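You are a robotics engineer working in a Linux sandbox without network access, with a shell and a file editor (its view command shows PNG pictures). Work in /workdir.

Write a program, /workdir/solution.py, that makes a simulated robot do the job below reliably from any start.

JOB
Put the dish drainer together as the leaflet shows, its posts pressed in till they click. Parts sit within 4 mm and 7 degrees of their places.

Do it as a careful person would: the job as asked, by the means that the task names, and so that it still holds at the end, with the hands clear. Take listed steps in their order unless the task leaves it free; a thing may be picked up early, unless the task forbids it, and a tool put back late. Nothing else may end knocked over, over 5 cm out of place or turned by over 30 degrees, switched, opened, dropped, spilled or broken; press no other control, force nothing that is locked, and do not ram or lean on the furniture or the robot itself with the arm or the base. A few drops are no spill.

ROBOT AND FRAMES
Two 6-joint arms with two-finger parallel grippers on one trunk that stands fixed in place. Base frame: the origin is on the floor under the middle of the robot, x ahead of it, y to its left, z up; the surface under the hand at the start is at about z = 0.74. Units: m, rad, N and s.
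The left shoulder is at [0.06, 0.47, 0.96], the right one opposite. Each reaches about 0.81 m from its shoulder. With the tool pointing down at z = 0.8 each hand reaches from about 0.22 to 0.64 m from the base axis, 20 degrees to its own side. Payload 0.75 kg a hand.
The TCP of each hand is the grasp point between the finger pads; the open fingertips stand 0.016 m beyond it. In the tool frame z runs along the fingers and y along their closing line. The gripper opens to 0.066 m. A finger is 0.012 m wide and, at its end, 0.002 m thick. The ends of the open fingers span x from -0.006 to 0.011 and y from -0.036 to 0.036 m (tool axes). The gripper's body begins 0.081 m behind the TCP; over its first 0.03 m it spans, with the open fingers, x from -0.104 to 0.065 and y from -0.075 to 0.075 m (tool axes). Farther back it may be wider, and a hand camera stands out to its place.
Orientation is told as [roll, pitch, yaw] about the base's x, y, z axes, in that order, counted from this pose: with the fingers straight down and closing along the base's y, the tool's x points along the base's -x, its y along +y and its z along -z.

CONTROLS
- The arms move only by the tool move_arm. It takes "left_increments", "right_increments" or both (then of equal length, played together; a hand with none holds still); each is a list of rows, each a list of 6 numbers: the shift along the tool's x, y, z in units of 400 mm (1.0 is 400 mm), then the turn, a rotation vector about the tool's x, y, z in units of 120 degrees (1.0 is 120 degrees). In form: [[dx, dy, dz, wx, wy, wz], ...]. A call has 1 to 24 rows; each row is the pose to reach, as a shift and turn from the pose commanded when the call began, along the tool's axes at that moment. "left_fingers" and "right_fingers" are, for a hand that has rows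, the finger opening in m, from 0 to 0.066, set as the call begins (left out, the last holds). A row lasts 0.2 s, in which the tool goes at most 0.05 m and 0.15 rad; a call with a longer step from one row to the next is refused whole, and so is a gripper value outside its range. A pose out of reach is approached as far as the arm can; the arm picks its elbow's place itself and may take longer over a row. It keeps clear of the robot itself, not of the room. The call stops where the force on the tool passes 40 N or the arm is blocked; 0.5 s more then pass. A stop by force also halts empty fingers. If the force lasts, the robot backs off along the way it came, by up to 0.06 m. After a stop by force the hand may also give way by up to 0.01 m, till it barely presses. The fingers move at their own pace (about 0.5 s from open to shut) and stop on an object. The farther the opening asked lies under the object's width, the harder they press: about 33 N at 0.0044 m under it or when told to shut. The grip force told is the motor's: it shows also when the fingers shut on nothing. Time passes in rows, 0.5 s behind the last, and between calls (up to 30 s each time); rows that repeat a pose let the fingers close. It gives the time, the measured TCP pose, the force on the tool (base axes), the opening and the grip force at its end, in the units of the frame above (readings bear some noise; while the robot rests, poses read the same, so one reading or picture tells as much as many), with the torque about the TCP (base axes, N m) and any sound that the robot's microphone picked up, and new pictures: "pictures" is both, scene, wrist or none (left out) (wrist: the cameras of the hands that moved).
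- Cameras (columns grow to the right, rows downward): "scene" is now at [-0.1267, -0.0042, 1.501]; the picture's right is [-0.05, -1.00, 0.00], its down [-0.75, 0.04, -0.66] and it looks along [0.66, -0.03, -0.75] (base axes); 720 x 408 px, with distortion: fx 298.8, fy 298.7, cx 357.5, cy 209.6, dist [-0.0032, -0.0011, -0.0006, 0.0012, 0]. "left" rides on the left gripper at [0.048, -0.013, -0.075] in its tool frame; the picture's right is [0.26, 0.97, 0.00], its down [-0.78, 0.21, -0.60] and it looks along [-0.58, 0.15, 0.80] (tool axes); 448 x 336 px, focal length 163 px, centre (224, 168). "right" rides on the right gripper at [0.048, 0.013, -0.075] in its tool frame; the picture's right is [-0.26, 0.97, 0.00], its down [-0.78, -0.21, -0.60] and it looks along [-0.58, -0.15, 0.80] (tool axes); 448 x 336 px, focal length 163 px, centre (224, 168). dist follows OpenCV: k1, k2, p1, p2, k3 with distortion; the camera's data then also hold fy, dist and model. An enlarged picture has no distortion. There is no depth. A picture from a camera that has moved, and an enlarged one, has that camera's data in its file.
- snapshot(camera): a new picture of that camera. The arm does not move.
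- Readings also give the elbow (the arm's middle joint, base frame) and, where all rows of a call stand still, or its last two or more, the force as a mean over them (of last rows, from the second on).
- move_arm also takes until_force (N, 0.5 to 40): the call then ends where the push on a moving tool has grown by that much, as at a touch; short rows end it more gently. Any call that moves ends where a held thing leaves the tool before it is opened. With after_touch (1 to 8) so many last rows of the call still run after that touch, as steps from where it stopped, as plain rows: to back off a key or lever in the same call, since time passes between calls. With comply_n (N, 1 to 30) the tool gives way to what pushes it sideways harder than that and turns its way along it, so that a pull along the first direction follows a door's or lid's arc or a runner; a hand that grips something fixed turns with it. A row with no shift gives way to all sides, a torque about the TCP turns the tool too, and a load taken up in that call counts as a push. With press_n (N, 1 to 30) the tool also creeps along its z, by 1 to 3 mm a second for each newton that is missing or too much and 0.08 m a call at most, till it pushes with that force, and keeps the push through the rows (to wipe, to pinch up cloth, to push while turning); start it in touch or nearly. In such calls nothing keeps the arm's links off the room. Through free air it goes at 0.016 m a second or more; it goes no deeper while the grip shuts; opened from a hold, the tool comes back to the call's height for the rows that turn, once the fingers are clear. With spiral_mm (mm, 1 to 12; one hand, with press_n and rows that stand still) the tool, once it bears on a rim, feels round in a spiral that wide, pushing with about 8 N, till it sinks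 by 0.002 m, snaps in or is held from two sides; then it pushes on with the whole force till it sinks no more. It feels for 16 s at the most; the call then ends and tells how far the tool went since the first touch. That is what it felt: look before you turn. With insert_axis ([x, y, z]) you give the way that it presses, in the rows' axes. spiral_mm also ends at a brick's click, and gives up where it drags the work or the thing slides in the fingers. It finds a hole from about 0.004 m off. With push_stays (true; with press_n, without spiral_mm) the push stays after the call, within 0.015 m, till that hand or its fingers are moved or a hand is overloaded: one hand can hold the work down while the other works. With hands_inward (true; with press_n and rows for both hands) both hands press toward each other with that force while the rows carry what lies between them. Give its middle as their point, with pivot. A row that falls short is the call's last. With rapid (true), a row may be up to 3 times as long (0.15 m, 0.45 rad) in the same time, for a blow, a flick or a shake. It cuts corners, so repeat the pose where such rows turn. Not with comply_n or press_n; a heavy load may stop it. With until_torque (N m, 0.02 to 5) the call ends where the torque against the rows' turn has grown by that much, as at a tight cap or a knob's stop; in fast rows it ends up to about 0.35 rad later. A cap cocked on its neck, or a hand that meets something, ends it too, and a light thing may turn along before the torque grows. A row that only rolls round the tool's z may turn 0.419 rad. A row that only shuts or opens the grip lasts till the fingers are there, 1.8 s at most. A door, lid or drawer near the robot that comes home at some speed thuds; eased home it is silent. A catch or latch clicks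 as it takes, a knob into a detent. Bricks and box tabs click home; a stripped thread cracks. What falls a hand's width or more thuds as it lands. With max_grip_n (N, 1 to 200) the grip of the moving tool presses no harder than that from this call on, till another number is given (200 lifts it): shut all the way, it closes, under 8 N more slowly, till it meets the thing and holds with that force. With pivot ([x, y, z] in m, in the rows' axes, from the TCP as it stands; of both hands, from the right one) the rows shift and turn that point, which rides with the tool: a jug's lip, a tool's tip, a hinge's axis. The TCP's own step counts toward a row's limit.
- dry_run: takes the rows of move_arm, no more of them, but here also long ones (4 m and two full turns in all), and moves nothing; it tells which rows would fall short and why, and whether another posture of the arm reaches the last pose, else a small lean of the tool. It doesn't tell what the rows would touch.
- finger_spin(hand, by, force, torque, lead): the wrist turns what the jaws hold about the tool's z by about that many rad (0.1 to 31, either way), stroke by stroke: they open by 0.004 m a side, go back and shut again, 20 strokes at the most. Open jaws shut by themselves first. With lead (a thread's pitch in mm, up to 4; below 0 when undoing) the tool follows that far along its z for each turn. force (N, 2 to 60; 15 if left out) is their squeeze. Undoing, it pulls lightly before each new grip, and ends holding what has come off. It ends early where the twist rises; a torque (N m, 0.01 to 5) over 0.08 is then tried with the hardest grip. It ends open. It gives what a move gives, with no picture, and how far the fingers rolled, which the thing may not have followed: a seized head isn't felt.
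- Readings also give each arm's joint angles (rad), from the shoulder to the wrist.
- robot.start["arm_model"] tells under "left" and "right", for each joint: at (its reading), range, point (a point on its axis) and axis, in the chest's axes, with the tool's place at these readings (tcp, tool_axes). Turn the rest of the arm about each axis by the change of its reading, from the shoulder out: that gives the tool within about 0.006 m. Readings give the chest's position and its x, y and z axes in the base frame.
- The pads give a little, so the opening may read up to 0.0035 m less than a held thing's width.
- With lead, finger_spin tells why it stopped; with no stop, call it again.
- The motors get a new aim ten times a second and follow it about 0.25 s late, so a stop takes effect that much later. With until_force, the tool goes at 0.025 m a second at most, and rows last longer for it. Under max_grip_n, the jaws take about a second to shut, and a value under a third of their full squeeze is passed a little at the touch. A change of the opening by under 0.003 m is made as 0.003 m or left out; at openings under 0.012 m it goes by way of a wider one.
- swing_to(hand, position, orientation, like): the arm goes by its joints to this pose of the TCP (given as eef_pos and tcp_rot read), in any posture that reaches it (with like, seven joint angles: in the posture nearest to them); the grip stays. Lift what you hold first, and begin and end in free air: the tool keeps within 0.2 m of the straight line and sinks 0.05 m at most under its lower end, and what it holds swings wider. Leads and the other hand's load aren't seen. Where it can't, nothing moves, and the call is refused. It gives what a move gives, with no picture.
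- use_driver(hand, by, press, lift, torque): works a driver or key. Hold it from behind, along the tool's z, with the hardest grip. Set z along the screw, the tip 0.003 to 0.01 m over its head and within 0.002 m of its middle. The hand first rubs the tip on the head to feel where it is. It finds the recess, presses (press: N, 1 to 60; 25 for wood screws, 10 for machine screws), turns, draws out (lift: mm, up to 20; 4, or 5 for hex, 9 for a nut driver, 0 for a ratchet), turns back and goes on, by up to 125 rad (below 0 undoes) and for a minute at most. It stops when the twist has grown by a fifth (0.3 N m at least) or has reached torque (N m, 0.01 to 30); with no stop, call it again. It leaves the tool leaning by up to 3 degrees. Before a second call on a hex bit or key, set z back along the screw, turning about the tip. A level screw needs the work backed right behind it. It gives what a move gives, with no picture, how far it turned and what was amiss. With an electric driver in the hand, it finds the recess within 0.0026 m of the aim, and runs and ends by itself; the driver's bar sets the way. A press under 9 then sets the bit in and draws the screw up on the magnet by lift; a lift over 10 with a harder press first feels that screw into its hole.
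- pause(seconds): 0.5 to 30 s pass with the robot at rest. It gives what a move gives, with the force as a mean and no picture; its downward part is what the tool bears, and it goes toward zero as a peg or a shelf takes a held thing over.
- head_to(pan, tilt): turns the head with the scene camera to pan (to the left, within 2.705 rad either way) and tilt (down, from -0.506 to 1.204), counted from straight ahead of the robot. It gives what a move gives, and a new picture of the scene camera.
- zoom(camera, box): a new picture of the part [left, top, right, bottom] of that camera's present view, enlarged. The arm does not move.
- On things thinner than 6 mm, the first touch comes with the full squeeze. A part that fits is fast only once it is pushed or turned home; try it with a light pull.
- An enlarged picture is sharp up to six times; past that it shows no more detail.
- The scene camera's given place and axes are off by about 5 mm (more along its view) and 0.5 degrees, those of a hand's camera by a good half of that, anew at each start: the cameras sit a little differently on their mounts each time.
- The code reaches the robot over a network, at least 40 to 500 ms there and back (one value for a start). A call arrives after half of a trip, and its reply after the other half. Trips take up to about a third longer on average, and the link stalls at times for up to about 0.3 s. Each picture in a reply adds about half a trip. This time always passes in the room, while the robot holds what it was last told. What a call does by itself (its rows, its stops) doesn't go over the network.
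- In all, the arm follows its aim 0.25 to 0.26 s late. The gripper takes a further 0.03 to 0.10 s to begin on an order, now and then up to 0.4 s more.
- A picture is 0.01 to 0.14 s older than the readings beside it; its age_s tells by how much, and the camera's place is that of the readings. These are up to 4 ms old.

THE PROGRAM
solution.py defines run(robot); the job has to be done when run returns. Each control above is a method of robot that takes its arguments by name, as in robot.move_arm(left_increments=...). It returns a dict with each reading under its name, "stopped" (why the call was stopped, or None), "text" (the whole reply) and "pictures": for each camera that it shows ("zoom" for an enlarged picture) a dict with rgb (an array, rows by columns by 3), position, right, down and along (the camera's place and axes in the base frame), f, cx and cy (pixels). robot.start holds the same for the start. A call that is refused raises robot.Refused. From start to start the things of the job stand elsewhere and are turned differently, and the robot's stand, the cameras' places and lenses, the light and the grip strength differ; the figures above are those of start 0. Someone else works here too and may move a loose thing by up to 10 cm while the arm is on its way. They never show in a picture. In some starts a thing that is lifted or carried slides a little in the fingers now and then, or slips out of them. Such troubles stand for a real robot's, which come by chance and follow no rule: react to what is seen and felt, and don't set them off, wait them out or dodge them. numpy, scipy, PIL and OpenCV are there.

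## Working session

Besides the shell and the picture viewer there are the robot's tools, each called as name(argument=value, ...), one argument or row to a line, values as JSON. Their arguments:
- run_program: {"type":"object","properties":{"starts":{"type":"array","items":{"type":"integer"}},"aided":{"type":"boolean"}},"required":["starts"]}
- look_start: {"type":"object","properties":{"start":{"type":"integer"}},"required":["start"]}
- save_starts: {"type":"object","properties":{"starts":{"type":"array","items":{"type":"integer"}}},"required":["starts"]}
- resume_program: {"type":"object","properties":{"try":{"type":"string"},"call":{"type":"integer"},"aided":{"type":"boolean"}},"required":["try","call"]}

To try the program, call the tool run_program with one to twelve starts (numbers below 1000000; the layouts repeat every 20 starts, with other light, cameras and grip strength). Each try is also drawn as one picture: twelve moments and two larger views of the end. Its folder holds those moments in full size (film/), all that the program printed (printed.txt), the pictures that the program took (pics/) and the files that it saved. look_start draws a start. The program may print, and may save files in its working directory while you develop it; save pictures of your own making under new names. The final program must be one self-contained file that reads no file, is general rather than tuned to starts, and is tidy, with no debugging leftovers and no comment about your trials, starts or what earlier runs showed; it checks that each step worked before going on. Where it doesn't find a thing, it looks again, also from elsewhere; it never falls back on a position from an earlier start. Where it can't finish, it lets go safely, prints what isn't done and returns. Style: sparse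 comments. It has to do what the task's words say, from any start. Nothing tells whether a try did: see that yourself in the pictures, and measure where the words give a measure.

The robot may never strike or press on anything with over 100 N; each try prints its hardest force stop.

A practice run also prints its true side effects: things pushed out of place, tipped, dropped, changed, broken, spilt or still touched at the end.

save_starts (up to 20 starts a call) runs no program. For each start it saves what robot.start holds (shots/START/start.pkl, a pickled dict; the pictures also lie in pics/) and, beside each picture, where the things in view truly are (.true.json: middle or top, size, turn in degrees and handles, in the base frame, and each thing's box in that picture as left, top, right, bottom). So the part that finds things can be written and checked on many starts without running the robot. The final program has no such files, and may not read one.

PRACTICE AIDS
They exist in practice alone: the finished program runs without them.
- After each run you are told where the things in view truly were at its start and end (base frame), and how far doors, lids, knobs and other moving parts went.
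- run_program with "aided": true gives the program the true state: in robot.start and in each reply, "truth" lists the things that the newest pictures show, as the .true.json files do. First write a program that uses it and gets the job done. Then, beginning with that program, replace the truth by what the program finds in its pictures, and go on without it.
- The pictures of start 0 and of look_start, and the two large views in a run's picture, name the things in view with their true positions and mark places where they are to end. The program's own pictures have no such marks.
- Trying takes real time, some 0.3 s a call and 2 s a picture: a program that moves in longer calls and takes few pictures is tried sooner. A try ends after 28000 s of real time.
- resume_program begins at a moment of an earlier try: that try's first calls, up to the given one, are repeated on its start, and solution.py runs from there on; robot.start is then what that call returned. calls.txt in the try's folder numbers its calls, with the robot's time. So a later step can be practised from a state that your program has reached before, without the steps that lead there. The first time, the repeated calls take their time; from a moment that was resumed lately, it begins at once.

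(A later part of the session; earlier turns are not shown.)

```bash
cd /workdir; ls; ls dev; wc -l dev/s*.py dev/d_log.py; cat dev/mk.sh; cat dev/s1_core.py
```

```text
dev
pics
runs
shots
solution.py
start0
a1.py
a10.py
a2.py
a3.py
a4.py
a5.py
a6.py
a7.py
a8.py
a9.py
b1.py
b2.py
b3.py
c1.py
c2.py
c3.py
c4.py
c5.py
c6.py
cal1.pkl
d_log.py
e1.py
e2.py
e3.py
e4.py
kin0.py
m0.py
mk.sh
nn.py
off.py
old
s1_core.py
s2_models.py
s3_belief.py
s4_rig.py
s5_plan.py
s6_find.py
s7_job.py
t1.py
t2.py
t3.py
t4.py
t5.py
t6.py
t7.py
t8.py
t9.py
u.py
v1.py
v2.py
x1.py
x2.py
x3.py
x_lib.py
  408 dev/s1_core.py
  309 dev/s2_models.py
  208 dev/s3_belief.py
  234 dev/s4_rig.py
  217 dev/s5_plan.py
  102 dev/s6_find.py
  261 dev/s7_job.py
   47 dev/d_log.py
 1786 total
cd /workdir/dev; cat s1_core.py s2_models.py s3_belief.py s4_rig.py s5_plan.py s6_find.py s7_job.py d_log.py $1 > ../solution.py; python -m pyflakes ../solution.py 2>/dev/null | head; python -c "import ast;ast.parse(open('/workdir/solution.py').read())"
import copy

import numpy as np
import cv2
from scipy.linalg import block_diag
from scipy.spatial import ConvexHull
from scipy.spatial.transform import Rotation

MM = 0.001
DEG = np.pi / 180
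TABLE = 0.74
EX, EY, EZ = np.eye(3)
DOWN = np.diag([-1.0, 1.0, -1.0])
RNG = np.random.default_rng(0)


# ---------------------------------------------------------------- geometry

def rot(v):
    return cv2.Rodrigues(np.asarray(v, float))[0]


def rotvec(R):
    return Rotation.from_matrix(R).as_rotvec()


def frame(p=(0, 0, 0), R=None):
    T = np.eye(4)
    T[:3, 3] = p
    if R is not None:
        T[:3, :3] = R
    return T


def flat(x, y, z, yaw=0.0):
    return frame((x, y, z), rot((0, 0, yaw)))


def inv(T):
    return frame(-T[:3, :3].T @ T[:3, 3], T[:3, :3].T)


def apply(T, P):
    return np.asarray(P, float) @ T[:3, :3].T + T[:3, 3]


def apply_each(frames, p):
    return frames[..., :3, :3] @ p + frames[..., :3, 3]


def twist(x):
    return frame(x[:3], rot(x[3:6]))


def untwist(T):
    return np.r_[T[:3, 3], rotvec(T[:3, :3])]


def nudged(T, x):
    """T shifted and turned about its own origin, along the outer frame's axes."""
    return frame(T[:3, 3] + x[:3], rot(x[3:6]) @ T[:3, :3])


def gap(A, B):
    """The nudge that takes A to B."""
    return np.r_[B[:3, 3] - A[:3, 3], rotvec(B[:3, :3] @ A[:3, :3].T)]


def raised(T, dz):
    return frame(T[:3, 3] + dz * EZ, T[:3, :3])


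def along(T, dz):
    return T @ frame(dz * EZ)


def norm(v):
    return np.linalg.norm(v, axis=-1)


def unit(v):
    v = np.asarray(v, float)
    return v / np.maximum(norm(v), 1e-12)[..., None]


def wrap(a):
    return (a + np.pi) % (2 * np.pi) - np.pi


def yaw_of(T):
    return np.arctan2(T[1, 0] - T[0, 1], T[0, 0] + T[1, 1])


def tilt_of(T):
    return np.arccos(np.clip(T[2, 2], -1, 1))


def corners(lo, hi):
    return np.array([(x, y, z) for x in (lo[0], hi[0]) for y in (lo[1], hi[1]) for z in (lo[2], hi[2])], float)


def solid(points):
    """A convex body as rows (n, d) with n.p + d <= 0 inside."""
    return np.unique(ConvexHull(points).equations.round(7), axis=0)


def box(lo, hi):
    return solid(corners(lo, hi))


def prism(x, y, r, z0, z1):
    a = np.arange(8) * np.pi / 4
    return solid([(x + r * np.cos(t), y + r * np.sin(t), z) for t in a for z in (z0, z1)])


def placed(T, solids):
    back = inv(T)
    return [s @ back for s in solids]


def distance(P, solids):
    """The least distance of the points from the bodies (a little short near corners)."""
    return min((s[:, :3] @ P.T + s[:, 3:]).max(0).min() for s in solids) if len(P) and solids else 1.0


def hidden(eye, P, solids):
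    out = np.zeros(len(P), bool)
    D = P - eye
    length = norm(D)
    for s in solids:
        rate = D @ s[:, :3].T
        rate[np.abs(rate) < 1e-12] = 1e-12
        t = -(s[:, :3] @ eye + s[:, 3]) / rate
        enter = np.where(rate < 0, t, 0).max(1).clip(0)
        leave = np.where(rate > 0, t, 1).min(1).clip(None, 1)
        out |= (leave - enter) * length > 0.8 * MM
    return out


# ---------------------------------------------------------------- edges
# A row holds a point, its tangent, its outward side, the picture channel that
# shows it, and the sign of that channel's outward change (0: either).

ANY, LIGHT, TEAL, YELLOW = range(4)


def edge_rows(P, T, out, channel, sign):
    E = np.zeros((len(P), 11))
    E[:, :3], E[:, 3:6], E[:, 6:9], E[:, 9], E[:, 10] = P, T, out, channel, sign
    return E


def line(a, b, step=3 * MM):
    a, b = np.array(a, float), np.array(b, float)
    n = max(1, int(round(norm(b - a) / step)))
    return a + np.outer((np.arange(n) + 0.5) / n, b - a), np.tile(unit(b - a), (n, 1))


def arc(centre, r, u=EX, v=EY, a0=0.0, a1=2 * np.pi, n=12):
    a = a0 + (a1 - a0) * (np.arange(n) + 0.5) / n
    c, s = np.cos(a)[:, None], np.sin(a)[:, None]
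    return centre + r * (c * u + s * v), c * v - s * u


def segment(a, b, out, channel=ANY, sign=0, step=3 * MM):
    return edge_rows(*line(a, b, step), out, channel, sign)


def ring(centre, r, channel=ANY, sign=0, u=EX, v=EY, n=12):
    P, T = arc(np.array(centre, float), r, u, v, n=n)
    return edge_rows(P, T, (P - centre) / r, channel, sign)


def tube(curve, r, eye, channel=ANY, sign=0):
    C, T = curve
    side = unit(np.cross(T, C - eye))
    r = np.reshape(r, (-1, 1))
    return np.vstack([edge_rows(C + s * r * side, T, s * side, channel, sign) for s in (1, -1)])


def ball(centre, r, eye, channel=ANY, sign=0, n=20):
    d = unit(centre - eye)
    u = unit(np.cross(d, EZ + 0.01 * EX))
    return ring(centre, r, channel, sign, u, np.cross(d, u), n)


# ---------------------------------------------------------------- pictures

class View:
    BINS = 16

    def __init__(self, picture):
        self.rgb = np.asarray(picture["rgb"])
        self.h, self.w = self.rgb.shape[:2]
        self.f = picture["f"]
        self.centre = np.array([picture["cx"], picture["cy"]]) - 0.5
        axes = np.array([picture[k] for k in ("right", "down", "along")], float).T
        self.told = frame(picture["position"], Rotation.from_matrix(axes).as_matrix())
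        self.pose = self.told
        self.cache = {}

    def pixels(self, P):
        """Pixels of points given in the camera's frame."""
        return self.centre + self.f * P[..., :2] / np.maximum(P[..., 2:], 0.005)

    def project(self, P):
        return self.pixels(apply(inv(self.pose), P))

    def rays(self, uv):
        xy = (np.atleast_2d(uv) - self.centre) / self.f
        return np.c_[xy, np.ones(len(xy))] @ self.pose[:3, :3].T

    def on_level(self, uv, z):
        d = self.rays(uv)
        return self.pose[:3, 3] + d * ((z - self.pose[2, 3]) / d[:, 2])[:, None]

    def inside(self, uv, margin=2):
        return ((uv > margin) & (uv < np.array([self.w, self.h]) - 1 - margin)).all(-1)

    def logs(self):
        if "logs" not in self.cache:
            self.cache["logs"] = np.log(cv2.GaussianBlur(self.rgb.astype(np.float32), (0, 0), 0.7) + 12)
        return self.cache["logs"]

    def channel(self, which):
        r, g, b = cv2.split(self.logs())
        if which == LIGHT:
            return np.exp((r + g + b) / 3)
        if which == TEAL:
            return np.clip((g + b) / 2 - r, -0.1, 0.7)
        return np.clip((r + g) / 2 - b, 0.2, 1.6)

    def slope(self, which):
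        if ("slope", which) not in self.cache:
            if which == ANY:
                g = self.slope(LIGHT)
                for other in (0.7 * self.slope(TEAL), 0.7 * self.slope(YELLOW)):
                    g = np.where((norm(other) > norm(g))[..., None], other, g)
            else:
                plane = self.channel(which)
                g = np.dstack([cv2.Sobel(plane, -1, 1, 0), cv2.Sobel(plane, -1, 0, 1)]) / 8
                if which == LIGHT:
                    g /= cv2.GaussianBlur(plane, (0, 0), 4)[..., None]
            self.cache["slope", which] = g
        return self.cache["slope", which]

    def response(self, which, spread):
        """Edge evidence by direction, widened by `spread` pixels; maps shrink as it grows."""
        if ("raw", which) not in self.cache:
            g = self.slope(which)
            size = norm(g) + 1e-6
            weight = size ** 2 / (size ** 2 + 0.035 ** 2)
            maps = []
            for k in range(self.BINS):
                a = 2 * np.pi * k / self.BINS
                c = (g[..., 0] * np.float32(np.cos(a)) + g[..., 1] * np.float32(np.sin(a))) / size
                c = np.square(c if which == ANY else np.maximum(c, 0))
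                maps.append(np.square(np.square(c)) * weight)
            self.cache["raw", which] = maps
        if (which, spread) not in self.cache:
            shrink = max(1, spread // 2)
            maps = []
            for m in self.cache["raw", which]:
                if spread > 1:
                    m = cv2.dilate(cv2.blur(m, (2, 2)), np.ones((spread | 1, spread | 1), np.uint8))[::shrink, ::shrink]
                maps.append(cv2.GaussianBlur(m, (0, 0), 0.6 * spread / shrink))
            maps = np.array(maps)
            maps -= 0.6 * maps.mean(0)
            self.cache[which, spread] = np.pad(maps, ((0, 0), (1, 1), (1, 1))), shrink
        return self.cache[which, spread]


class Sight:
    """The visible edges of one thing in one view; `place(x)` is the thing in the camera's frame."""

    def __init__(self, view, edges, place, blockers=(), weight=1.0):
        self.view, self.edges, self.place, self.blockers, self.weight = view, edges, place, blockers, weight

    def prepare(self, x):
        T = self.place(x)
        E = self.edges(inv(T)[:3, 3])
        P = apply(T, E[:, :3])
        uv = self.view.pixels(P)
        keep = (P[:, 2] > 0.02) & self.view.inside(uv)
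        keep[keep] = ~hidden(np.zeros(3), P[keep], self.blockers)
        E, P, uv = E[keep], P[keep], uv[keep]
        tangent = self.view.pixels(P + 1e-4 * E[:, 3:6] @ T[:3, :3].T) - uv
        out = self.view.pixels(P + 1e-4 * E[:, 6:9] @ T[:3, :3].T) - uv
        n = unit(tangent)[:, ::-1] * (1, -1)
        n *= np.where((n * out).sum(1) * np.where(E[:, 10] < 0, -1, 1) < 0, -1, 1)[:, None]
        keep = norm(tangent) * P[:, 2] / self.view.f > 0.12e-4
        self.E, self.uv, self.normal, self.depth = E[keep], uv[keep], n[keep], P[keep, 2]
        return len(self.E)

    def jacobian(self, x, steps):
        J = np.zeros((len(self.E), 2, len(x)))
        for k in np.flatnonzero(steps):
            y = x.copy()
            y[k] += 0.01 * steps[k]
            J[:, :, k] = 100 * (self.view.pixels(apply(self.place(y), self.E[:, :3])) - self.uv)
        return J

    def evidence(self, uv, spread, rows=slice(None)):
        """Summed response for each set of pixels in uv (sets, points, 2)."""
        total = np.zeros(len(uv))
        normal, channel = self.normal[rows], self.E[rows, 9]
        k = np.round(np.arctan2(normal[:, 1], normal[:, 0]) * View.BINS / (2 * np.pi)).astype(int) % View.BINS
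        for which in np.unique(channel):
            maps, shrink = self.view.response(int(which), spread)
            m = channel == which
            ij = (uv[:, m] / shrink + 1.5).astype(int)
            total += maps[k[m], ij[..., 1].clip(0, maps.shape[1] - 1), ij[..., 0].clip(0, maps.shape[2] - 1)].sum(1)
        return total

    def offsets(self, reach):
        """For each point the distance along its normal to the picture's edge, and how clear that edge is."""
        d = np.arange(-reach - 1, reach + 1.1, 0.5)
        at = (self.uv[:, None] + d[None, :, None] * self.normal[:, None]).astype(np.float32)
        rise = np.zeros(at.shape[:2])
        for which in np.unique(self.E[:, 9]):
            m = self.E[:, 9] == which
            g = cv2.remap(self.view.slope(int(which)), at[m], None, cv2.INTER_CUBIC)
            r = (g * self.normal[m, None]).sum(2)
            r = np.abs(r) if which == ANY else np.maximum(r, 0)
            rise[m] = r * (r / (norm(g) + 1e-6)) ** 2
        mid, before, after = rise[:, 1:-1], rise[:, :-2], rise[:, 2:]
        clear = mid ** 2 / (mid ** 2 + 0.03 ** 2)
        merit = (mid >= before) * (mid > after) * np.sqrt(mid) * np.exp(-(d[1:-1] / reach) ** 2)
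        i, j = np.arange(len(mid)), merit.argmax(1)
        bend = np.minimum(before[i, j] - 2 * mid[i, j] + after[i, j], -1e-9)
        fine = np.clip(0.25 * (before[i, j] - after[i, j]) / bend, -0.25, 0.25)
        return d[1:-1][j] + fine, clear[i, j] * (merit[i, j] > 0)


class Fit:
    """Finds the x (prior: zero mean, deviations sigma) that lays the sights' edges on the pictures."""

    def __init__(self, sights, sigma, x=None):
        self.sights = sights
        self.sigma = np.array(sigma, float)
        self.x = np.zeros(len(self.sigma)) if x is None else np.array(x, float)
        self.cov = np.diag(self.sigma ** 2)
        self.support, self.count = 0.0, 0

    def seen(self):
        return [s for s in self.sights if s.prepare(self.x)]

    def find(self, tries=1500):
        sights = self.seen()
        if sights:
            doubt = np.median(np.concatenate([norm(norm(s.jacobian(self.x, self.sigma))) for s in sights]))
            self.search([s for s in (16, 8, 4) if s < 0.7 * doubt] + [2], tries).refine()
        return self

    def search(self, spreads, tries):
        scale = np.where(self.sigma > 0, self.sigma, 1)
        root = np.diag((self.sigma > 0) * 1.0)
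        for spread in spreads:
            sights = self.seen()
            count = sum(len(s.E) for s in sights)
            if not count:
                break
            rows = slice(None, None, 1 + count // 260)
            J = [s.jacobian(self.x, self.sigma)[rows] for s in sights]
            points = sum(len(j) * s.weight for j, s in zip(J, sights))
            motion = sum(j.reshape(-1, len(scale)).T @ j.reshape(-1, len(scale)) for j in J) / sum(map(len, J))
            local = np.linalg.cholesky(np.linalg.inv(motion / spread ** 2 + 2 * np.eye(len(scale)))) * (self.sigma > 0)[:, None]
            if spread != spreads[0]:
                root = 1.5 * local

            def score(Z):
                total = sum(s.weight * s.evidence(s.uv[rows] + (Z @ j.reshape(-1, len(scale)).T).reshape(len(Z), -1, 2),
                                                  spread, rows) for s, j in zip(sights, J))
                return total / points - 0.004 * ((Z + self.x / scale) ** 2).sum(1)

            Z = RNG.normal(size=(tries if spread == spreads[0] else 300, len(scale))) @ root.T
            Z[0] = 0
            S = score(Z)
            for keep, size in ((40, 1.0), (30, 0.8), (20, 0.6), (10, 0.45), (6, 0.3), (4, 0.2)):
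                best = np.argsort(-S)[:keep]
                new = Z[RNG.choice(best, 300)] + size * RNG.normal(size=(300, len(scale))) @ local.T
                Z, S = np.vstack([Z[best], new]), np.r_[S[best], score(new)]
            self.x = self.x + Z[S.argmax()] * self.sigma
        return self

    def refine(self, reaches=(4, 3, 2, 2, 1.5)):
        scale = np.where(self.sigma > 0, self.sigma, 1)
        for reach in reaches:
            sights = self.seen()
            if not sights:
                self.support = 0.0
                break
            A = np.vstack([(s.jacobian(self.x, self.sigma) * s.normal[:, :, None]).sum(1) for s in sights])
            found = [s.offsets(reach) for s in sights]
            d, clear = (np.concatenate(c) for c in zip(*found))
            trust = np.concatenate([s.weight / (1 + (0.25 * MM * s.view.f / s.depth) ** 2) for s in sights])
            z = np.zeros(len(scale))
            for _ in range(5):
                w = trust * clear / (1 + ((d - A @ z) / (0.35 * reach)) ** 2) ** 2
                H = A.T @ (A * w[:, None]) + np.eye(len(z))
                z = np.linalg.solve(H, A.T @ (w * d) - self.x / scale)
            self.x = self.x + z * self.sigma
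            self.cov = np.linalg.inv(H) * np.outer(self.sigma, self.sigma)
            hits = clear * (np.abs(d - A @ z) < 1.2)
            self.support, self.count = hits.mean(), len(hits)
            for s, h in zip(sights, np.split(hits, np.cumsum([len(s.E) for s in sights])[:-1])):
                s.hits = h
        return self
```

```bash
cd /workdir; cat dev/s2_models.py; cat dev/s3_belief.py
```

```text
# ---------------------------------------------------------------- the gripper

def mm(*v):
    return np.array(v, float) * MM


def slab(lo, hi, step=5):
    """Points on the surface of a box given in mm."""
    axes = [np.linspace(a, b, int(np.ceil((b - a) / step)) + 1) for a, b in zip(lo, hi)]
    P = np.stack(np.meshgrid(*axes), -1).reshape(-1, 3)
    return P[((P == lo) | (P == hi)).any(1)] * MM


def rod(a, b, r):
    cube = corners(-r * np.ones(3), r * np.ones(3))
    return solid(np.vstack([a + cube, b + cube]))


class Gripper:
    """In the tool's frame; the finger is the one on the +y side, with its pad at y = 0."""
    PAD = 3.0
    tip = mm((-2, 0, 16), (9, 0, 16), (-2, 3, 16), (9, 3.5, 16))
    knuckle = mm((-19, 0, -30), (26, 0, -30), (-12, 24, -30), (19, 24, -30))
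    root = corners(mm(-22, 0, -81), mm(27, 27, -30))
    boxes = [((-30, -75, -112), (32, 75, -81)), ((-110, -24, -140), (-30, 24, -81)),
             ((36, -24, -98), (66, 24, -68)), ((-38, -38, -235), (38, 38, -112))]
    core = mm((3, 0, 8, 7), (3, 0, -10, 14), (3, 0, -30, 22), (3, 0, -55, 24), (0, 0, -90, 28), (0, 50, -96, 20), (0, -50, -96, 20),
              (-80, 0, -110, 26), (50, 0, -83, 15))
    finger = [solid(np.vstack([tip, knuckle])), solid(root)]
    shade = solid(mm((-1.3, 0, 16), (8, 0, 16), (8, 3.4, 16), (-1.3, 2, 16), (24, 33, -60), (24, 0, -60), (-28, 0, -60), (-20, 30, -60)))
    body = [box(mm(*lo), mm(*hi)) for lo, hi in boxes]
    body_cloud = np.vstack([slab(lo, hi, 12) for lo, hi in boxes])

    @classmethod
    def both(cls, P, width):
        P = P + width / 2 * EY
        return np.vstack([P, P * (1, -1, 1)])

    @classmethod
    def fingers(cls, width):
        """What the fingers hide from a camera."""
        solids = placed(frame(width / 2 * EY), [cls.shade])
        return solids + [s * (1, -1, 1, 1) for s in solids]

    @classmethod
    def outline(cls, width):
        return np.vstack([cls.both(np.vstack([cls.tip, cls.knuckle, cls.root]), width)]
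                         + [corners(mm(*lo), mm(*hi)) for lo, hi in cls.boxes])

    @classmethod
    def cloud(cls, width):
        t = np.linspace(0, 1, 12)[:, None, None]
        rings = (1 - t) * cls.tip + t * cls.knuckle
        P = np.vstack([rings.reshape(-1, 3), ((rings + rings[:, [1, 3, 0, 2]]) / 2).reshape(-1, 3), slab((-22, 0, -81), (27, 27, -30), 9)])
        return np.vstack([cls.both(P, width), cls.body_cloud])

    @classmethod
    def distance(cls, P, width):
        """How near the points come to the gripper."""
        P = P[(np.abs(P - mm(-22, 0, -110)) < mm(120, 110, 160)).all(1)]
        folded = np.c_[P[:, 0], np.abs(P[:, 1]) - width / 2, P[:, 2]]
        return min(distance(folded, cls.finger), distance(P[P[:, 2] < -0.035], cls.body))

    @staticmethod
    def edges(width):
        E = []
        for s in (1, -1):
            near, far = mm(8.0, s * 3.45, 16) + s * width / 2 * EY, mm(-1.3, 0, 16) + s * width / 2 * EY
            back, inner = mm(4.3, s * 7.8, -20), mm(-7.07, s * 2.0, -20)
            E.append(segment(near + 0.05 * back, near + back, (1, 0.3 * s, 0), LIGHT, 1, 1.5 * MM))
            E.append(segment(far + 0.05 * inner, far + inner, -s * EY, LIGHT, 1, 1.5 * MM))
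            E.append(segment(far, far + mm(9, 0, 0), (0, -s, 0.3), LIGHT, 1, 1.5 * MM))
        return np.vstack(E)


# ---------------------------------------------------------------- the kit
# Sizes in mm. Each thing's origin is the middle of its underside.

def join(curves):
    return tuple(np.vstack(c) for c in zip(*curves))


def column(x, y, r, z0, z1):
    return np.vstack([arc(mm(x, y, z), r * MM, n=8)[0] for z in np.linspace(z0, z1, int((z1 - z0) / 5) + 2)])


def walls(a, b, z0, z1, t, x=0.0, y=0.0):
    return [((x - a, y - b, z0), (x - a + t, y + b, z1)), ((x + a - t, y - b, z0), (x + a, y + b, z1)),
            ((x - a, y - b, z0), (x + a, y - b + t, z1)), ((x - a, y + b - t, z0), (x + a, y + b, z1))]


def box_edges(eye, lo, hi, channel, sign, step=3):
    """The outline of a box in `channel`, and its creases in any."""
    lo, hi, E = mm(*lo), mm(*hi), []
    for k in range(3):
        i, j = (k + 1) % 3, (k + 2) % 3
        for si in (-1, 1):
            for sj in (-1, 1):
                a, b, out = lo.copy(), hi.copy(), np.zeros(3)
                a[i] = b[i] = hi[i] if si > 0 else lo[i]
                a[j] = b[j] = hi[j] if sj > 0 else lo[j]
                out[i], out[j] = si, sj
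                facing = int(si * (eye[i] - a[i]) > 0) + int(sj * (eye[j] - a[j]) > 0)
                if facing:
                    E.append(segment(a, b, out, *((channel, sign) if facing == 1 else (ANY, 0)), step * MM))
    return np.vstack(E)


def frame_edges(a, b, z, channel=ANY, sign=0, x=0.0, y=0.0, trim=0.0, step=3):
    c, E = mm(x, y, z), []
    for out, run, d, half in ((EX, EY, a, b), (-EX, EY, a, b), (EY, EX, b, a), (-EY, EX, b, a)):
        mid, arm = c + out * d * MM, run * (half - trim) * MM
        E.append(segment(mid - arm, mid + arm, out, channel, sign, step * MM))
    return np.vstack(E)


class Grasp:
    """The tool's pose in a thing's frame, for fingers that close along `closing` on `point`."""

    def __init__(self, point, closing, approach, width, cost, depth=4.0, slack=8.0):
        R = np.c_[np.cross(closing, approach), closing, approach]
        self.pad = mm(Gripper.PAD, 0, depth)
        self.pose = frame(mm(*point) - R @ self.pad, R)
        self.width = width * MM
        self.opening = min((width + 2 * slack) * MM, 0.066)
        self.cost = cost + 0.5 * (np.arccos(np.clip(-approach[2], -1, 1)) / (35 * DEG)) ** 2


def fan(point, closing, width, cost, pitches, approach=-EZ, **options):
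    """Grasps that lean about the closing line, with the hand either way round."""
    return [Grasp(point, s * closing, rot(p * DEG * closing) @ approach, width, cost, **options) for p in pitches for s in (1, -1)]


class Shape:
    boxes, columns, floors = (), (), ()
    folds = 2
    trust = 0.6

    def __init__(self):
        self.solids = [box(mm(*lo), mm(*hi)) for lo, hi in list(self.boxes) + list(self.floors)]
        self.solids += [prism(*mm(x, y, r, z0, z1 - 1.2)) for x, y, r, z0, z1 in self.columns]
        self.cloud = np.vstack([slab(*b) for b in self.boxes] + [column(*c) for c in self.columns])
        self.measure()

    def measure(self):
        self.flats = [box(mm(*lo), mm(*hi)) for lo, hi in self.floors]
        P = np.vstack([self.cloud] + [corners(mm(*lo), mm(*hi)) for lo, hi in self.floors])
        self.hull = P[ConvexHull(P).vertices]
        self.envelope = solid(self.hull)
        self.middle = (P.min(0) + P.max(0)) / 2
        self.turns = np.array([flat(0, 0, 0, 2 * np.pi * k / self.folds) for k in range(self.folds)])
        self.grasps = self.holds()

    def holds(self):
        return []

    def visible(self, eye):
        E = self.edges(eye)
        return E[~hidden(eye, E[:, :3], self.solids)]


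class Base(Shape):
    HOOPS = [(-144.2 + 30 * k, -31.9) for k in range(6)]
    POSTS = [(-127.2 + 84 * k, 74.1) for k in range(4)]
    PEGS, WELL, FLOOR = (55.0, -31.9), (123.1, -31.9), 8.0
    floors = [((-163, -108, 0), (163, 108, FLOOR))]
    boxes = walls(164, 109, 0, 19, 3) + walls(31.5, 55.5, FLOOR, 21.5, 2, *WELL)
    columns = ([(x, y + s, 7.3, 8, 26) for x, y in HOOPS for s in (-45, 45)] + [(x, y, 9.4, 8, 24) for x, y in POSTS]
               + [(55.0, -31.9 + s, 3, 8, 20) for s in (-24, 24)])
    folds, trust = 1, 0.5

    def edges(self, eye):
        E = []
        for x, y, r, _, z in self.columns:
            if r > 5:
                bore, drop = (3.1, 1.0) if r < 8 else (4.5, 0.65)
                E.append(ring(mm(x, y, z - drop), bore * MM, LIGHT, 1))
            E.append(ring(mm(x, y, z), (r if r > 5 else 2.07) * MM, LIGHT, -1, n=12 if r > 5 else 6))
        for out, run, d, half in ((EX, EY, 162.5, 90), (-EX, EY, 162.5, 90), (EY, EX, 107.9, 145), (-EY, EX, 107.9, 145)):
            if eye @ out < d * MM:
                mid = out * d * MM + mm(0, 0, 18.2)
                rim = tube(line(mid - run * half * MM, mid + run * half * MM, 6 * MM), 2 * MM, eye, LIGHT, 1)
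                E.append(rim[rim[:, 6:9] @ (out + 0.3 * EZ) > 0])
        return np.vstack(E + [frame_edges(32.3, 56.35, 22.2, LIGHT, -1, *self.WELL, trim=5, step=5)])


class Hoop(Shape):
    feet = mm((0, 45, 0), (0, -45, 0))
    trust = 0.4

    def __init__(self):
        y, z, r = mm(45, 85, 16.7)
        parts = [line((0, r - y, z), (0, y - r, z))]
        for s in (-1, 1):
            parts += [line((0, s * y, 0.002), (0, s * y, z - r)), arc(np.array([0, s * (y - r), z - r]), r, s * EY, EZ, 0, np.pi / 2, 7)]
        self.wire = join(parts)
        self.cloud = np.vstack([self.wire[0] + 3 * MM * d for d in (EX, -EX, EY, -EY, EZ)] + [self.feet])
        path = mm((0, -45, 0), (0, -45, 74), (0, -34, 85), (0, 34, 85), (0, 45, 74), (0, 45, 0))
        self.solids = [rod(a, b, 2.2 * MM) for a, b in zip(path, path[1:])]
        self.measure()

    def holds(self):
        grasps = []
        for y, cost, rolls in ((0, 0.0, range(0, 37, 12)), (22, 0.6, range(-36, 37, 12))):
            for roll in rolls:
                R = rot(roll * DEG * EY)
                grasps += fan((0, y, 85), R @ EX, 6, cost, range(-48, 49, 12), R @ -EZ)
        return grasps

    def edges(self, eye):
        return tube(self.wire, 2.95 * MM, eye)

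    def visible(self, eye):
        return self.edges(eye)


class Dish(Shape):
    boxes = walls(25, 42, 0, 26, 2.8) + [((-25, -42, 0), (25, 42, 2.5))]
    feet = mm((0, 24, 3), (0, -24, 3))

    def holds(self):
        pitches = range(-48, 49, 12)
        return (fan((23.5, 0, 19), EX, 3, 0.0, pitches, depth=7) + fan((0, 40.5, 19), EY, 3, 0.3, pitches, depth=7)
                + fan((0, 0, 15), EX, 50, 0.0, pitches, depth=7))

    def edges(self, eye):
        return np.vstack([box_edges(eye, (-25.05, -42.1, 0), (25.05, 42.1, 26), YELLOW, -1), frame_edges(22.1, 39.1, 26)]
                         + [ring(mm(0, y, 3), 4.85 * MM, YELLOW, 1) for y in (-24, 24)])


class Cup(Shape):
    SLOTS = (-17.0, 17.0)
    boxes = (walls(28, 52, 0, 80, 2.8) + [((-28, -52, 0), (28, 52, 2.5))]
             + [((x - 2, y - 4, 3), (x + 2, y + 4, 79)) for y in SLOTS for x in (-23, 23)])
    feet = mm((25, 49, 80), (-25, 49, 80), (25, -49, 80), (-25, -49, 80))

    def holds(self):
        pitches = range(-48, 49, 12)
        return (fan((0, 0, 62), EX, 56, 0.0, pitches) + fan((0, 28, 62), EX, 56, 0.6, pitches)
                + fan((26.5, 0, 71), EX, 3, 0.8, pitches, depth=6) + fan((0, 50.5, 71), EY, 3, 1.0, pitches, depth=6))

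    def edges(self, eye):
        return np.vstack([box_edges(eye, (-28, -52, 0), (28, 52, 80), TEAL, -1), frame_edges(25.1, 49.1, 80)])


class Divider(Shape):
    boxes = [((-24.4, -1.4, 0), (24.4, 1.4, 73.5)), ((-12, -1.4, 73.5), (12, 1.4, 98))]
    feet = mm((24, 0, 0), (-24, 0, 0), (24, 0, 74), (-24, 0, 74))
    trust = 0.5

    def holds(self):
        return fan((0, 0, 90), EY, 3, 0.0, range(-60, 61, 10), depth=6)

    def edges(self, eye):
        w, z, t, r, h, b = mm(24.5, 73.8, 13, 7.2, 100, 1.5)
        parts = [(line((r - t, 0, h), (t - r, 0, h), 2 * MM), EZ), (line((0.004 - w, 0, 0), (w - 0.004, 0, 0)), -EZ)]
        for s in (-1, 1):
            bend = arc(np.array([s * (t - r), 0, h - r]), r, s * EX, EZ, 0, np.pi / 2, 4)
            parts += [(line((s * w, 0, 0.004), (s * w, 0, z)), s * EX), (line((s * w, 0, z), (s * t, 0, z), 2 * MM), EZ),
                      (line((s * t, 0, z), (s * t, 0, h - r), 2 * MM), s * EX), (bend, unit(bend[0] - (s * (t - r), 0, h - r)))]
        E = np.vstack([edge_rows(P, T, out, ANY, 0) for (P, T), out in parts])
        near = 1.0 if eye[1] > 0 else -1.0
        side = np.where(((eye - E[:, :3]) * E[:, 6:9]).sum(1) > 0, -near, near)
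        E[:, 1], E[:, 7] = side * b, side
        return E


class Post(Shape):
    columns = [(0, 0, 4, 0, 14), (0, 0, 6.8, 14, 98), (0, 0, 7.5, 98, 108), (0, 0, 4, 108, 111)]
    feet = mm((0, 0, 0), (0, 0, 20))
    folds, trust = 24, 0.5

    def holds(self):
        pitches = range(-70, 71, 10)
        return [g for z, cost in ((84, 0.0), (44, 0.3)) for g in fan((0, 0, z), EY, 13.5, cost, pitches)[::2]]

    def edges(self, eye):
        shaft = line(mm(0, 0, 16), mm(0, 0, 94), 3.3 * MM)
        top = ball(mm(0, 0, 103.3), 7.8 * MM, eye)
        pin = tube(line(mm(0, 0, 2), mm(0, 0, 12), 2 * MM), 4 * MM, eye, TEAL, -1)
        return np.vstack([tube(shaft, np.linspace(7.25, 6.3, len(shaft[0])) * MM, eye, TEAL, -1), top[top[:, 8] > -0.55], pin])


class HoopBoard(Shape):
    HOOPS = [(-90 + 36 * k, 0) for k in range(6)]
    floors = [((-119, -119, 0), (119, 119, 10))]
    columns = [(x, s, 6.8, 10, 36) for x, _ in HOOPS for s in (-45, 45)]
    trust = 0.4

    def edges(self, eye):
        E = [box_edges(eye, (-119.6, -119.6, 0), (119.6, 119.6, 9.8), YELLOW, -1, 8)]
        for x, y, r, _, z in self.columns:
            E += [ring(mm(x, y, z), r * MM, n=8), tube(line(mm(x, y, 14), mm(x, y, 34), 7 * MM), r * MM, eye)]
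        return np.vstack(E)


class PostBoard(Shape):
    POSTS = [(-84.5 + 56 * k, 84.5) for k in range(4)]
    DIVIDERS = [(-88, -73), (-88, -21)]
    floors = HoopBoard.floors
    boxes = [((x - 19.5, y - 7, 10), (x + 19.5, y + 7, 27)) for x, y in DIVIDERS]
    columns = [(x, y, 8, 10, 28) for x, y in POSTS]
    folds, trust = 1, 0.4

    def edges(self, eye):
        return np.vstack([box_edges(eye, (-119.6, -119.6, 0), (119.6, 119.6, 9.8), YELLOW, -1, 8)]
                         + [box_edges(eye, lo, hi, ANY, 0, 5) for lo, hi in self.boxes])


# ---------------------------------------------------------------- belief

def spread_of(shift_mm, turn_deg):
    return np.r_[np.broadcast_to(shift_mm, 3) * MM, np.broadcast_to(turn_deg, 3) * DEG]


class Belief:
    """One Gaussian over the calibrations (vectors) and the poses of things (frames)."""

    def __init__(self):
        self.value, self.index, self.cov = {}, {}, np.zeros((0, 0))

    def put(self, key, value, sigma):
        sigma = np.asarray(sigma, float)
        if key not in self.index:
            self.index[key] = slice(len(self.cov), len(self.cov) + len(sigma))
            self.cov = np.pad(self.cov, (0, len(sigma)))
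        i = self.index[key]
        self.value[key] = value
        self.cov[i, :] = self.cov[:, i] = 0
        self.cov[i, i] = np.diag(sigma ** 2) if sigma.ndim == 1 else sigma

    def loosen(self, key, sigma):
        i = self.index[key]
        self.cov[i, i] += np.diag(sigma ** 2) if sigma.ndim == 1 else sigma

    def sigma(self, key):
        return np.sqrt(np.diag(self.cov)[self.index[key]])

    def stepped(self, key, dx):
        v = self.value[key]
        return nudged(v, dx) if v.ndim == 2 else v + dx

    def jacobian(self, pose, keys):
        H = np.zeros((6, len(self.cov)))
        T = pose(self.value)
        for key in keys:
            i = self.index[key]
            for k, e in enumerate(np.eye(i.stop - i.start)):
                D = pose({**self.value, key: self.stepped(key, 1e-4 * e)})
                W = D[:3, :3] @ T[:3, :3].T
                H[:, i.start + k] = 1e4 * np.r_[D[:3, 3] - T[:3, 3], (W - W.T)[[2, 0, 1], [1, 2, 0]] / 2]
        return T, H

    def absorb(self, H, root, fit):
        """Takes in a fit of the quantity H.state + noise = root.x."""
        gain = np.linalg.solve(root, H @ self.cov).T
        dx = gain @ fit.x
        self.cov = self.cov - gain @ (np.eye(len(fit.x)) - fit.cov) @ gain.T
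        for key, i in self.index.items():
            self.value[key] = self.stepped(key, dx[i])

    def snapshot(self):
        return dict(self.value), self.cov.copy()

    def restore(self, saved):
        self.value.update(saved[0])
        n = len(saved[1])
        self.cov[:n, :] = self.cov[:, :n] = 0
        self.cov[:n, :n] = saved[1]


# ---------------------------------------------------------------- arms

JOINTS = [0, 1, 3, 4, 5, 6]


class Chain:
    """Kinematics of one arm as its motors tell it."""

    def __init__(self, model, chest):
        self.range = np.array(model["range"])[JOINTS]
        axis, point = unit(np.array(model["axis"])[JOINTS]), np.array(model["point"])[JOINTS] + chest
        T = np.eye(4)
        axes, points = [], []
        for a, p, q in zip(axis, point, np.array(model["at"])[JOINTS]):
            axes.append(T[:3, :3] @ a)
            points.append(apply(T, p))
            R = rot(-q * a)
            T = T @ frame(p - R @ p, R)
        T = T @ frame(np.array(model["tcp"]) + chest, Rotation.from_matrix(np.array(model["tool_axes"]).T).as_matrix())
        self.sign = np.sign([a[k] for a, k in zip(axes, (2, 1, 1, 2, 1, 2))])
        self.shoulder = points[1]
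        self.upper = (points[2] - points[1]) * (1, 0, 1)
        self.fore = norm(points[4] - points[2])
        self.hand = norm(T[:3, 3] - points[4])
        self.tool = np.round(T[:3, :3])

    def links(self, q):
        a = q * self.sign
        R = rot(a[0] * EZ) @ rot(a[1] * EY)
        elbow = self.shoulder + R @ self.upper
        R = R @ rot(a[2] * EY)
        wrist = elbow + self.fore * R[:, 2]
        R = R @ rot(a[3] * EZ) @ rot(a[4] * EY) @ rot(a[5] * EZ)
        return elbow, wrist, frame(wrist + self.hand * R[:, 2], R @ self.tool)

    def forward(self, q):
        return self.links(q)[2]

    def inverse(self, T):
        """Joints for one pose or a stack of them (elbow up, wrist bent down), and the wrist's distance."""
        d = T[..., :3, 3] - self.hand * T[..., :3, 2] - self.shoulder
        l1, l2, far = norm(self.upper), self.fore, norm(d)
        waist = np.arctan2(d[..., 1], d[..., 0])
        aim = np.arctan2(np.hypot(d[..., 0], d[..., 1]), d[..., 2])
        upper = aim - np.arccos(np.clip((l1 ** 2 + far ** 2 - l2 ** 2) / (2 * l1 * far), -1, 1))
        fore = aim + np.arccos(np.clip((l2 ** 2 + far ** 2 - l1 ** 2) / (2 * l2 * far), -1, 1))
        upper = upper - np.arctan2(self.upper[0], self.upper[2])
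        arm = Rotation.from_euler("ZY", np.c_[np.ravel(waist), np.ravel(fore)]).as_matrix().reshape(T[..., :3, :3].shape)
        W = np.swapaxes(arm, -1, -2) @ T[..., :3, :3] @ self.tool.T
        roll, spin = np.arctan2(W[..., 1, 2], W[..., 0, 2]), np.arctan2(W[..., 2, 1], -W[..., 2, 0])
        bend = np.arccos(np.clip(W[..., 2, 2], -1, 1))
        return np.stack([waist, upper, fore - upper, roll, bend, spin], -1) * self.sign, far


class Arm:
    """An arm whose true pose is its reading corrected by joint offsets and a shift of its base.

    Friction and sag keep each joint behind its command by a lead; the shoulder's is the widest.
    """
    SLACK = (-0.024, 0.007)

    def __init__(self, side, start, belief):
        self.name, self.belief, self.holder = side, belief, None
        self.out = 1 if side == "left" else -1
        self.chain = Chain(start["arm_model"][side], np.array(start["chest position"]))
        belief.put(side, np.zeros(15), np.r_[np.array([1.2, 0.6, 0.6, 3, 2.5, 3]) * DEG, [5 * MM] * 3, spread_of((2, 2, 4), 0.4)])
        self.read(start)
        self.whole = View(start["pictures"][side])
        self.mount = inv(self.reading) @ self.whole.told
        self.command = self.reading
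        self.lead = np.zeros(6)

    def read(self, reply):
        side = self.name
        R = Rotation.from_euler("xyz", reply[side + "_tcp_rot"]).as_matrix() @ DOWN
        self.reading = frame(reply[side + "_eef_pos"], R)
        self.q = self.chain.inverse(self.reading)[0]
        self.force = np.array(reply[side + "_ft_force"], float)
        self.width = reply[side + "_grip_width"]

    def true(self, q, values=None):
        cal = (values or self.belief.value)[self.name]
        T = self.chain.forward(q + cal[:6])
        T[:3, 3] += cal[6:9]
        return T

    @property
    def pose(self):
        return self.true(self.q)

    def lens(self, values):
        return self.mount @ twist(values[self.name][9:])

    def joints(self, T):
        cal = self.belief.value[self.name]
        T = np.array(T)
        T[..., :3, 3] -= cal[6:9]
        q, far = self.chain.inverse(T)
        return q - cal[:6], far

    def comfort(self, T):
        """Joints for the pose or poses, and a cost that is infinite out of reach."""
        q, far = self.joints(T)
        lo, hi = self.chain.range.T
        ok = ((q > lo + 0.07) & (q < hi - 0.07)).all(-1) & (far < 0.592) & (far > 0.16)
        ok &= (q[..., 4] > 0.25) & (np.abs(q[..., 3]) < 1.45) & (np.abs(q[..., 0]) < 2.0)
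        cost = (np.maximum(far - 0.565, 0) / 0.03) ** 2 + 0.4 * q[..., 3] ** 2 + (np.maximum(0.6 - q[..., 4], 0) / 0.35) ** 2
        return q, np.where(ok, cost, np.inf)

    def slope(self, point):
        """How the tool's `point` and its orientation move with each joint."""
        here = self.pose @ frame(point)
        return 1e4 * np.array([gap(here, self.true(self.q + 1e-4 * u) @ frame(point)) for u in np.eye(6)]).T

    def taken_up(self, step):
        """The commands' lead with the shoulder's slack against `step` taken up."""
        lead = self.lead.copy()
        if abs(step[1]) > 1.5e-3:
            lead[1] = max(lead[1], self.SLACK[1]) if step[1] > 0 else min(lead[1], self.SLACK[0])
        return lead

    def rows(self, path):
        """The poses to command so that the joints go through `path`."""
        poses, at = [self.command], self.q
        self.lead = np.clip(self.lead, -np.array([2, 25, 5, 5, 7, 3]) * 1e-3, np.array([2, 8, 8, 5, 2, 3]) * 1e-3)
        for q in path:
            self.lead = self.taken_up(q - at)
            poses += self.bridge(poses[-1], self.chain.forward(q + self.lead))
            at = q
        return poses[1:]

    @staticmethod
    def bridge(A, B):
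        x = gap(A, B)
        n = int(max(norm(x[:3]) / 0.048, norm(x[3:]) / 0.145)) + 1
        return [nudged(A, x * k / n) for k in range(1, n + 1)]

    def miss(self, T, point):
        return gap(self.pose @ frame(point), T @ frame(point))

    def step_for(self, wish, point, scale=spread_of(0.5, 0.4), freedom=(0.05,) * 6):
        """The joint step that best moves the tool's `point` by `wish`."""
        J = self.slope(point) / scale[:, None]
        return np.linalg.solve(J.T @ J + np.diag(np.power(freedom, -2)), J.T @ (wish / scale))
```

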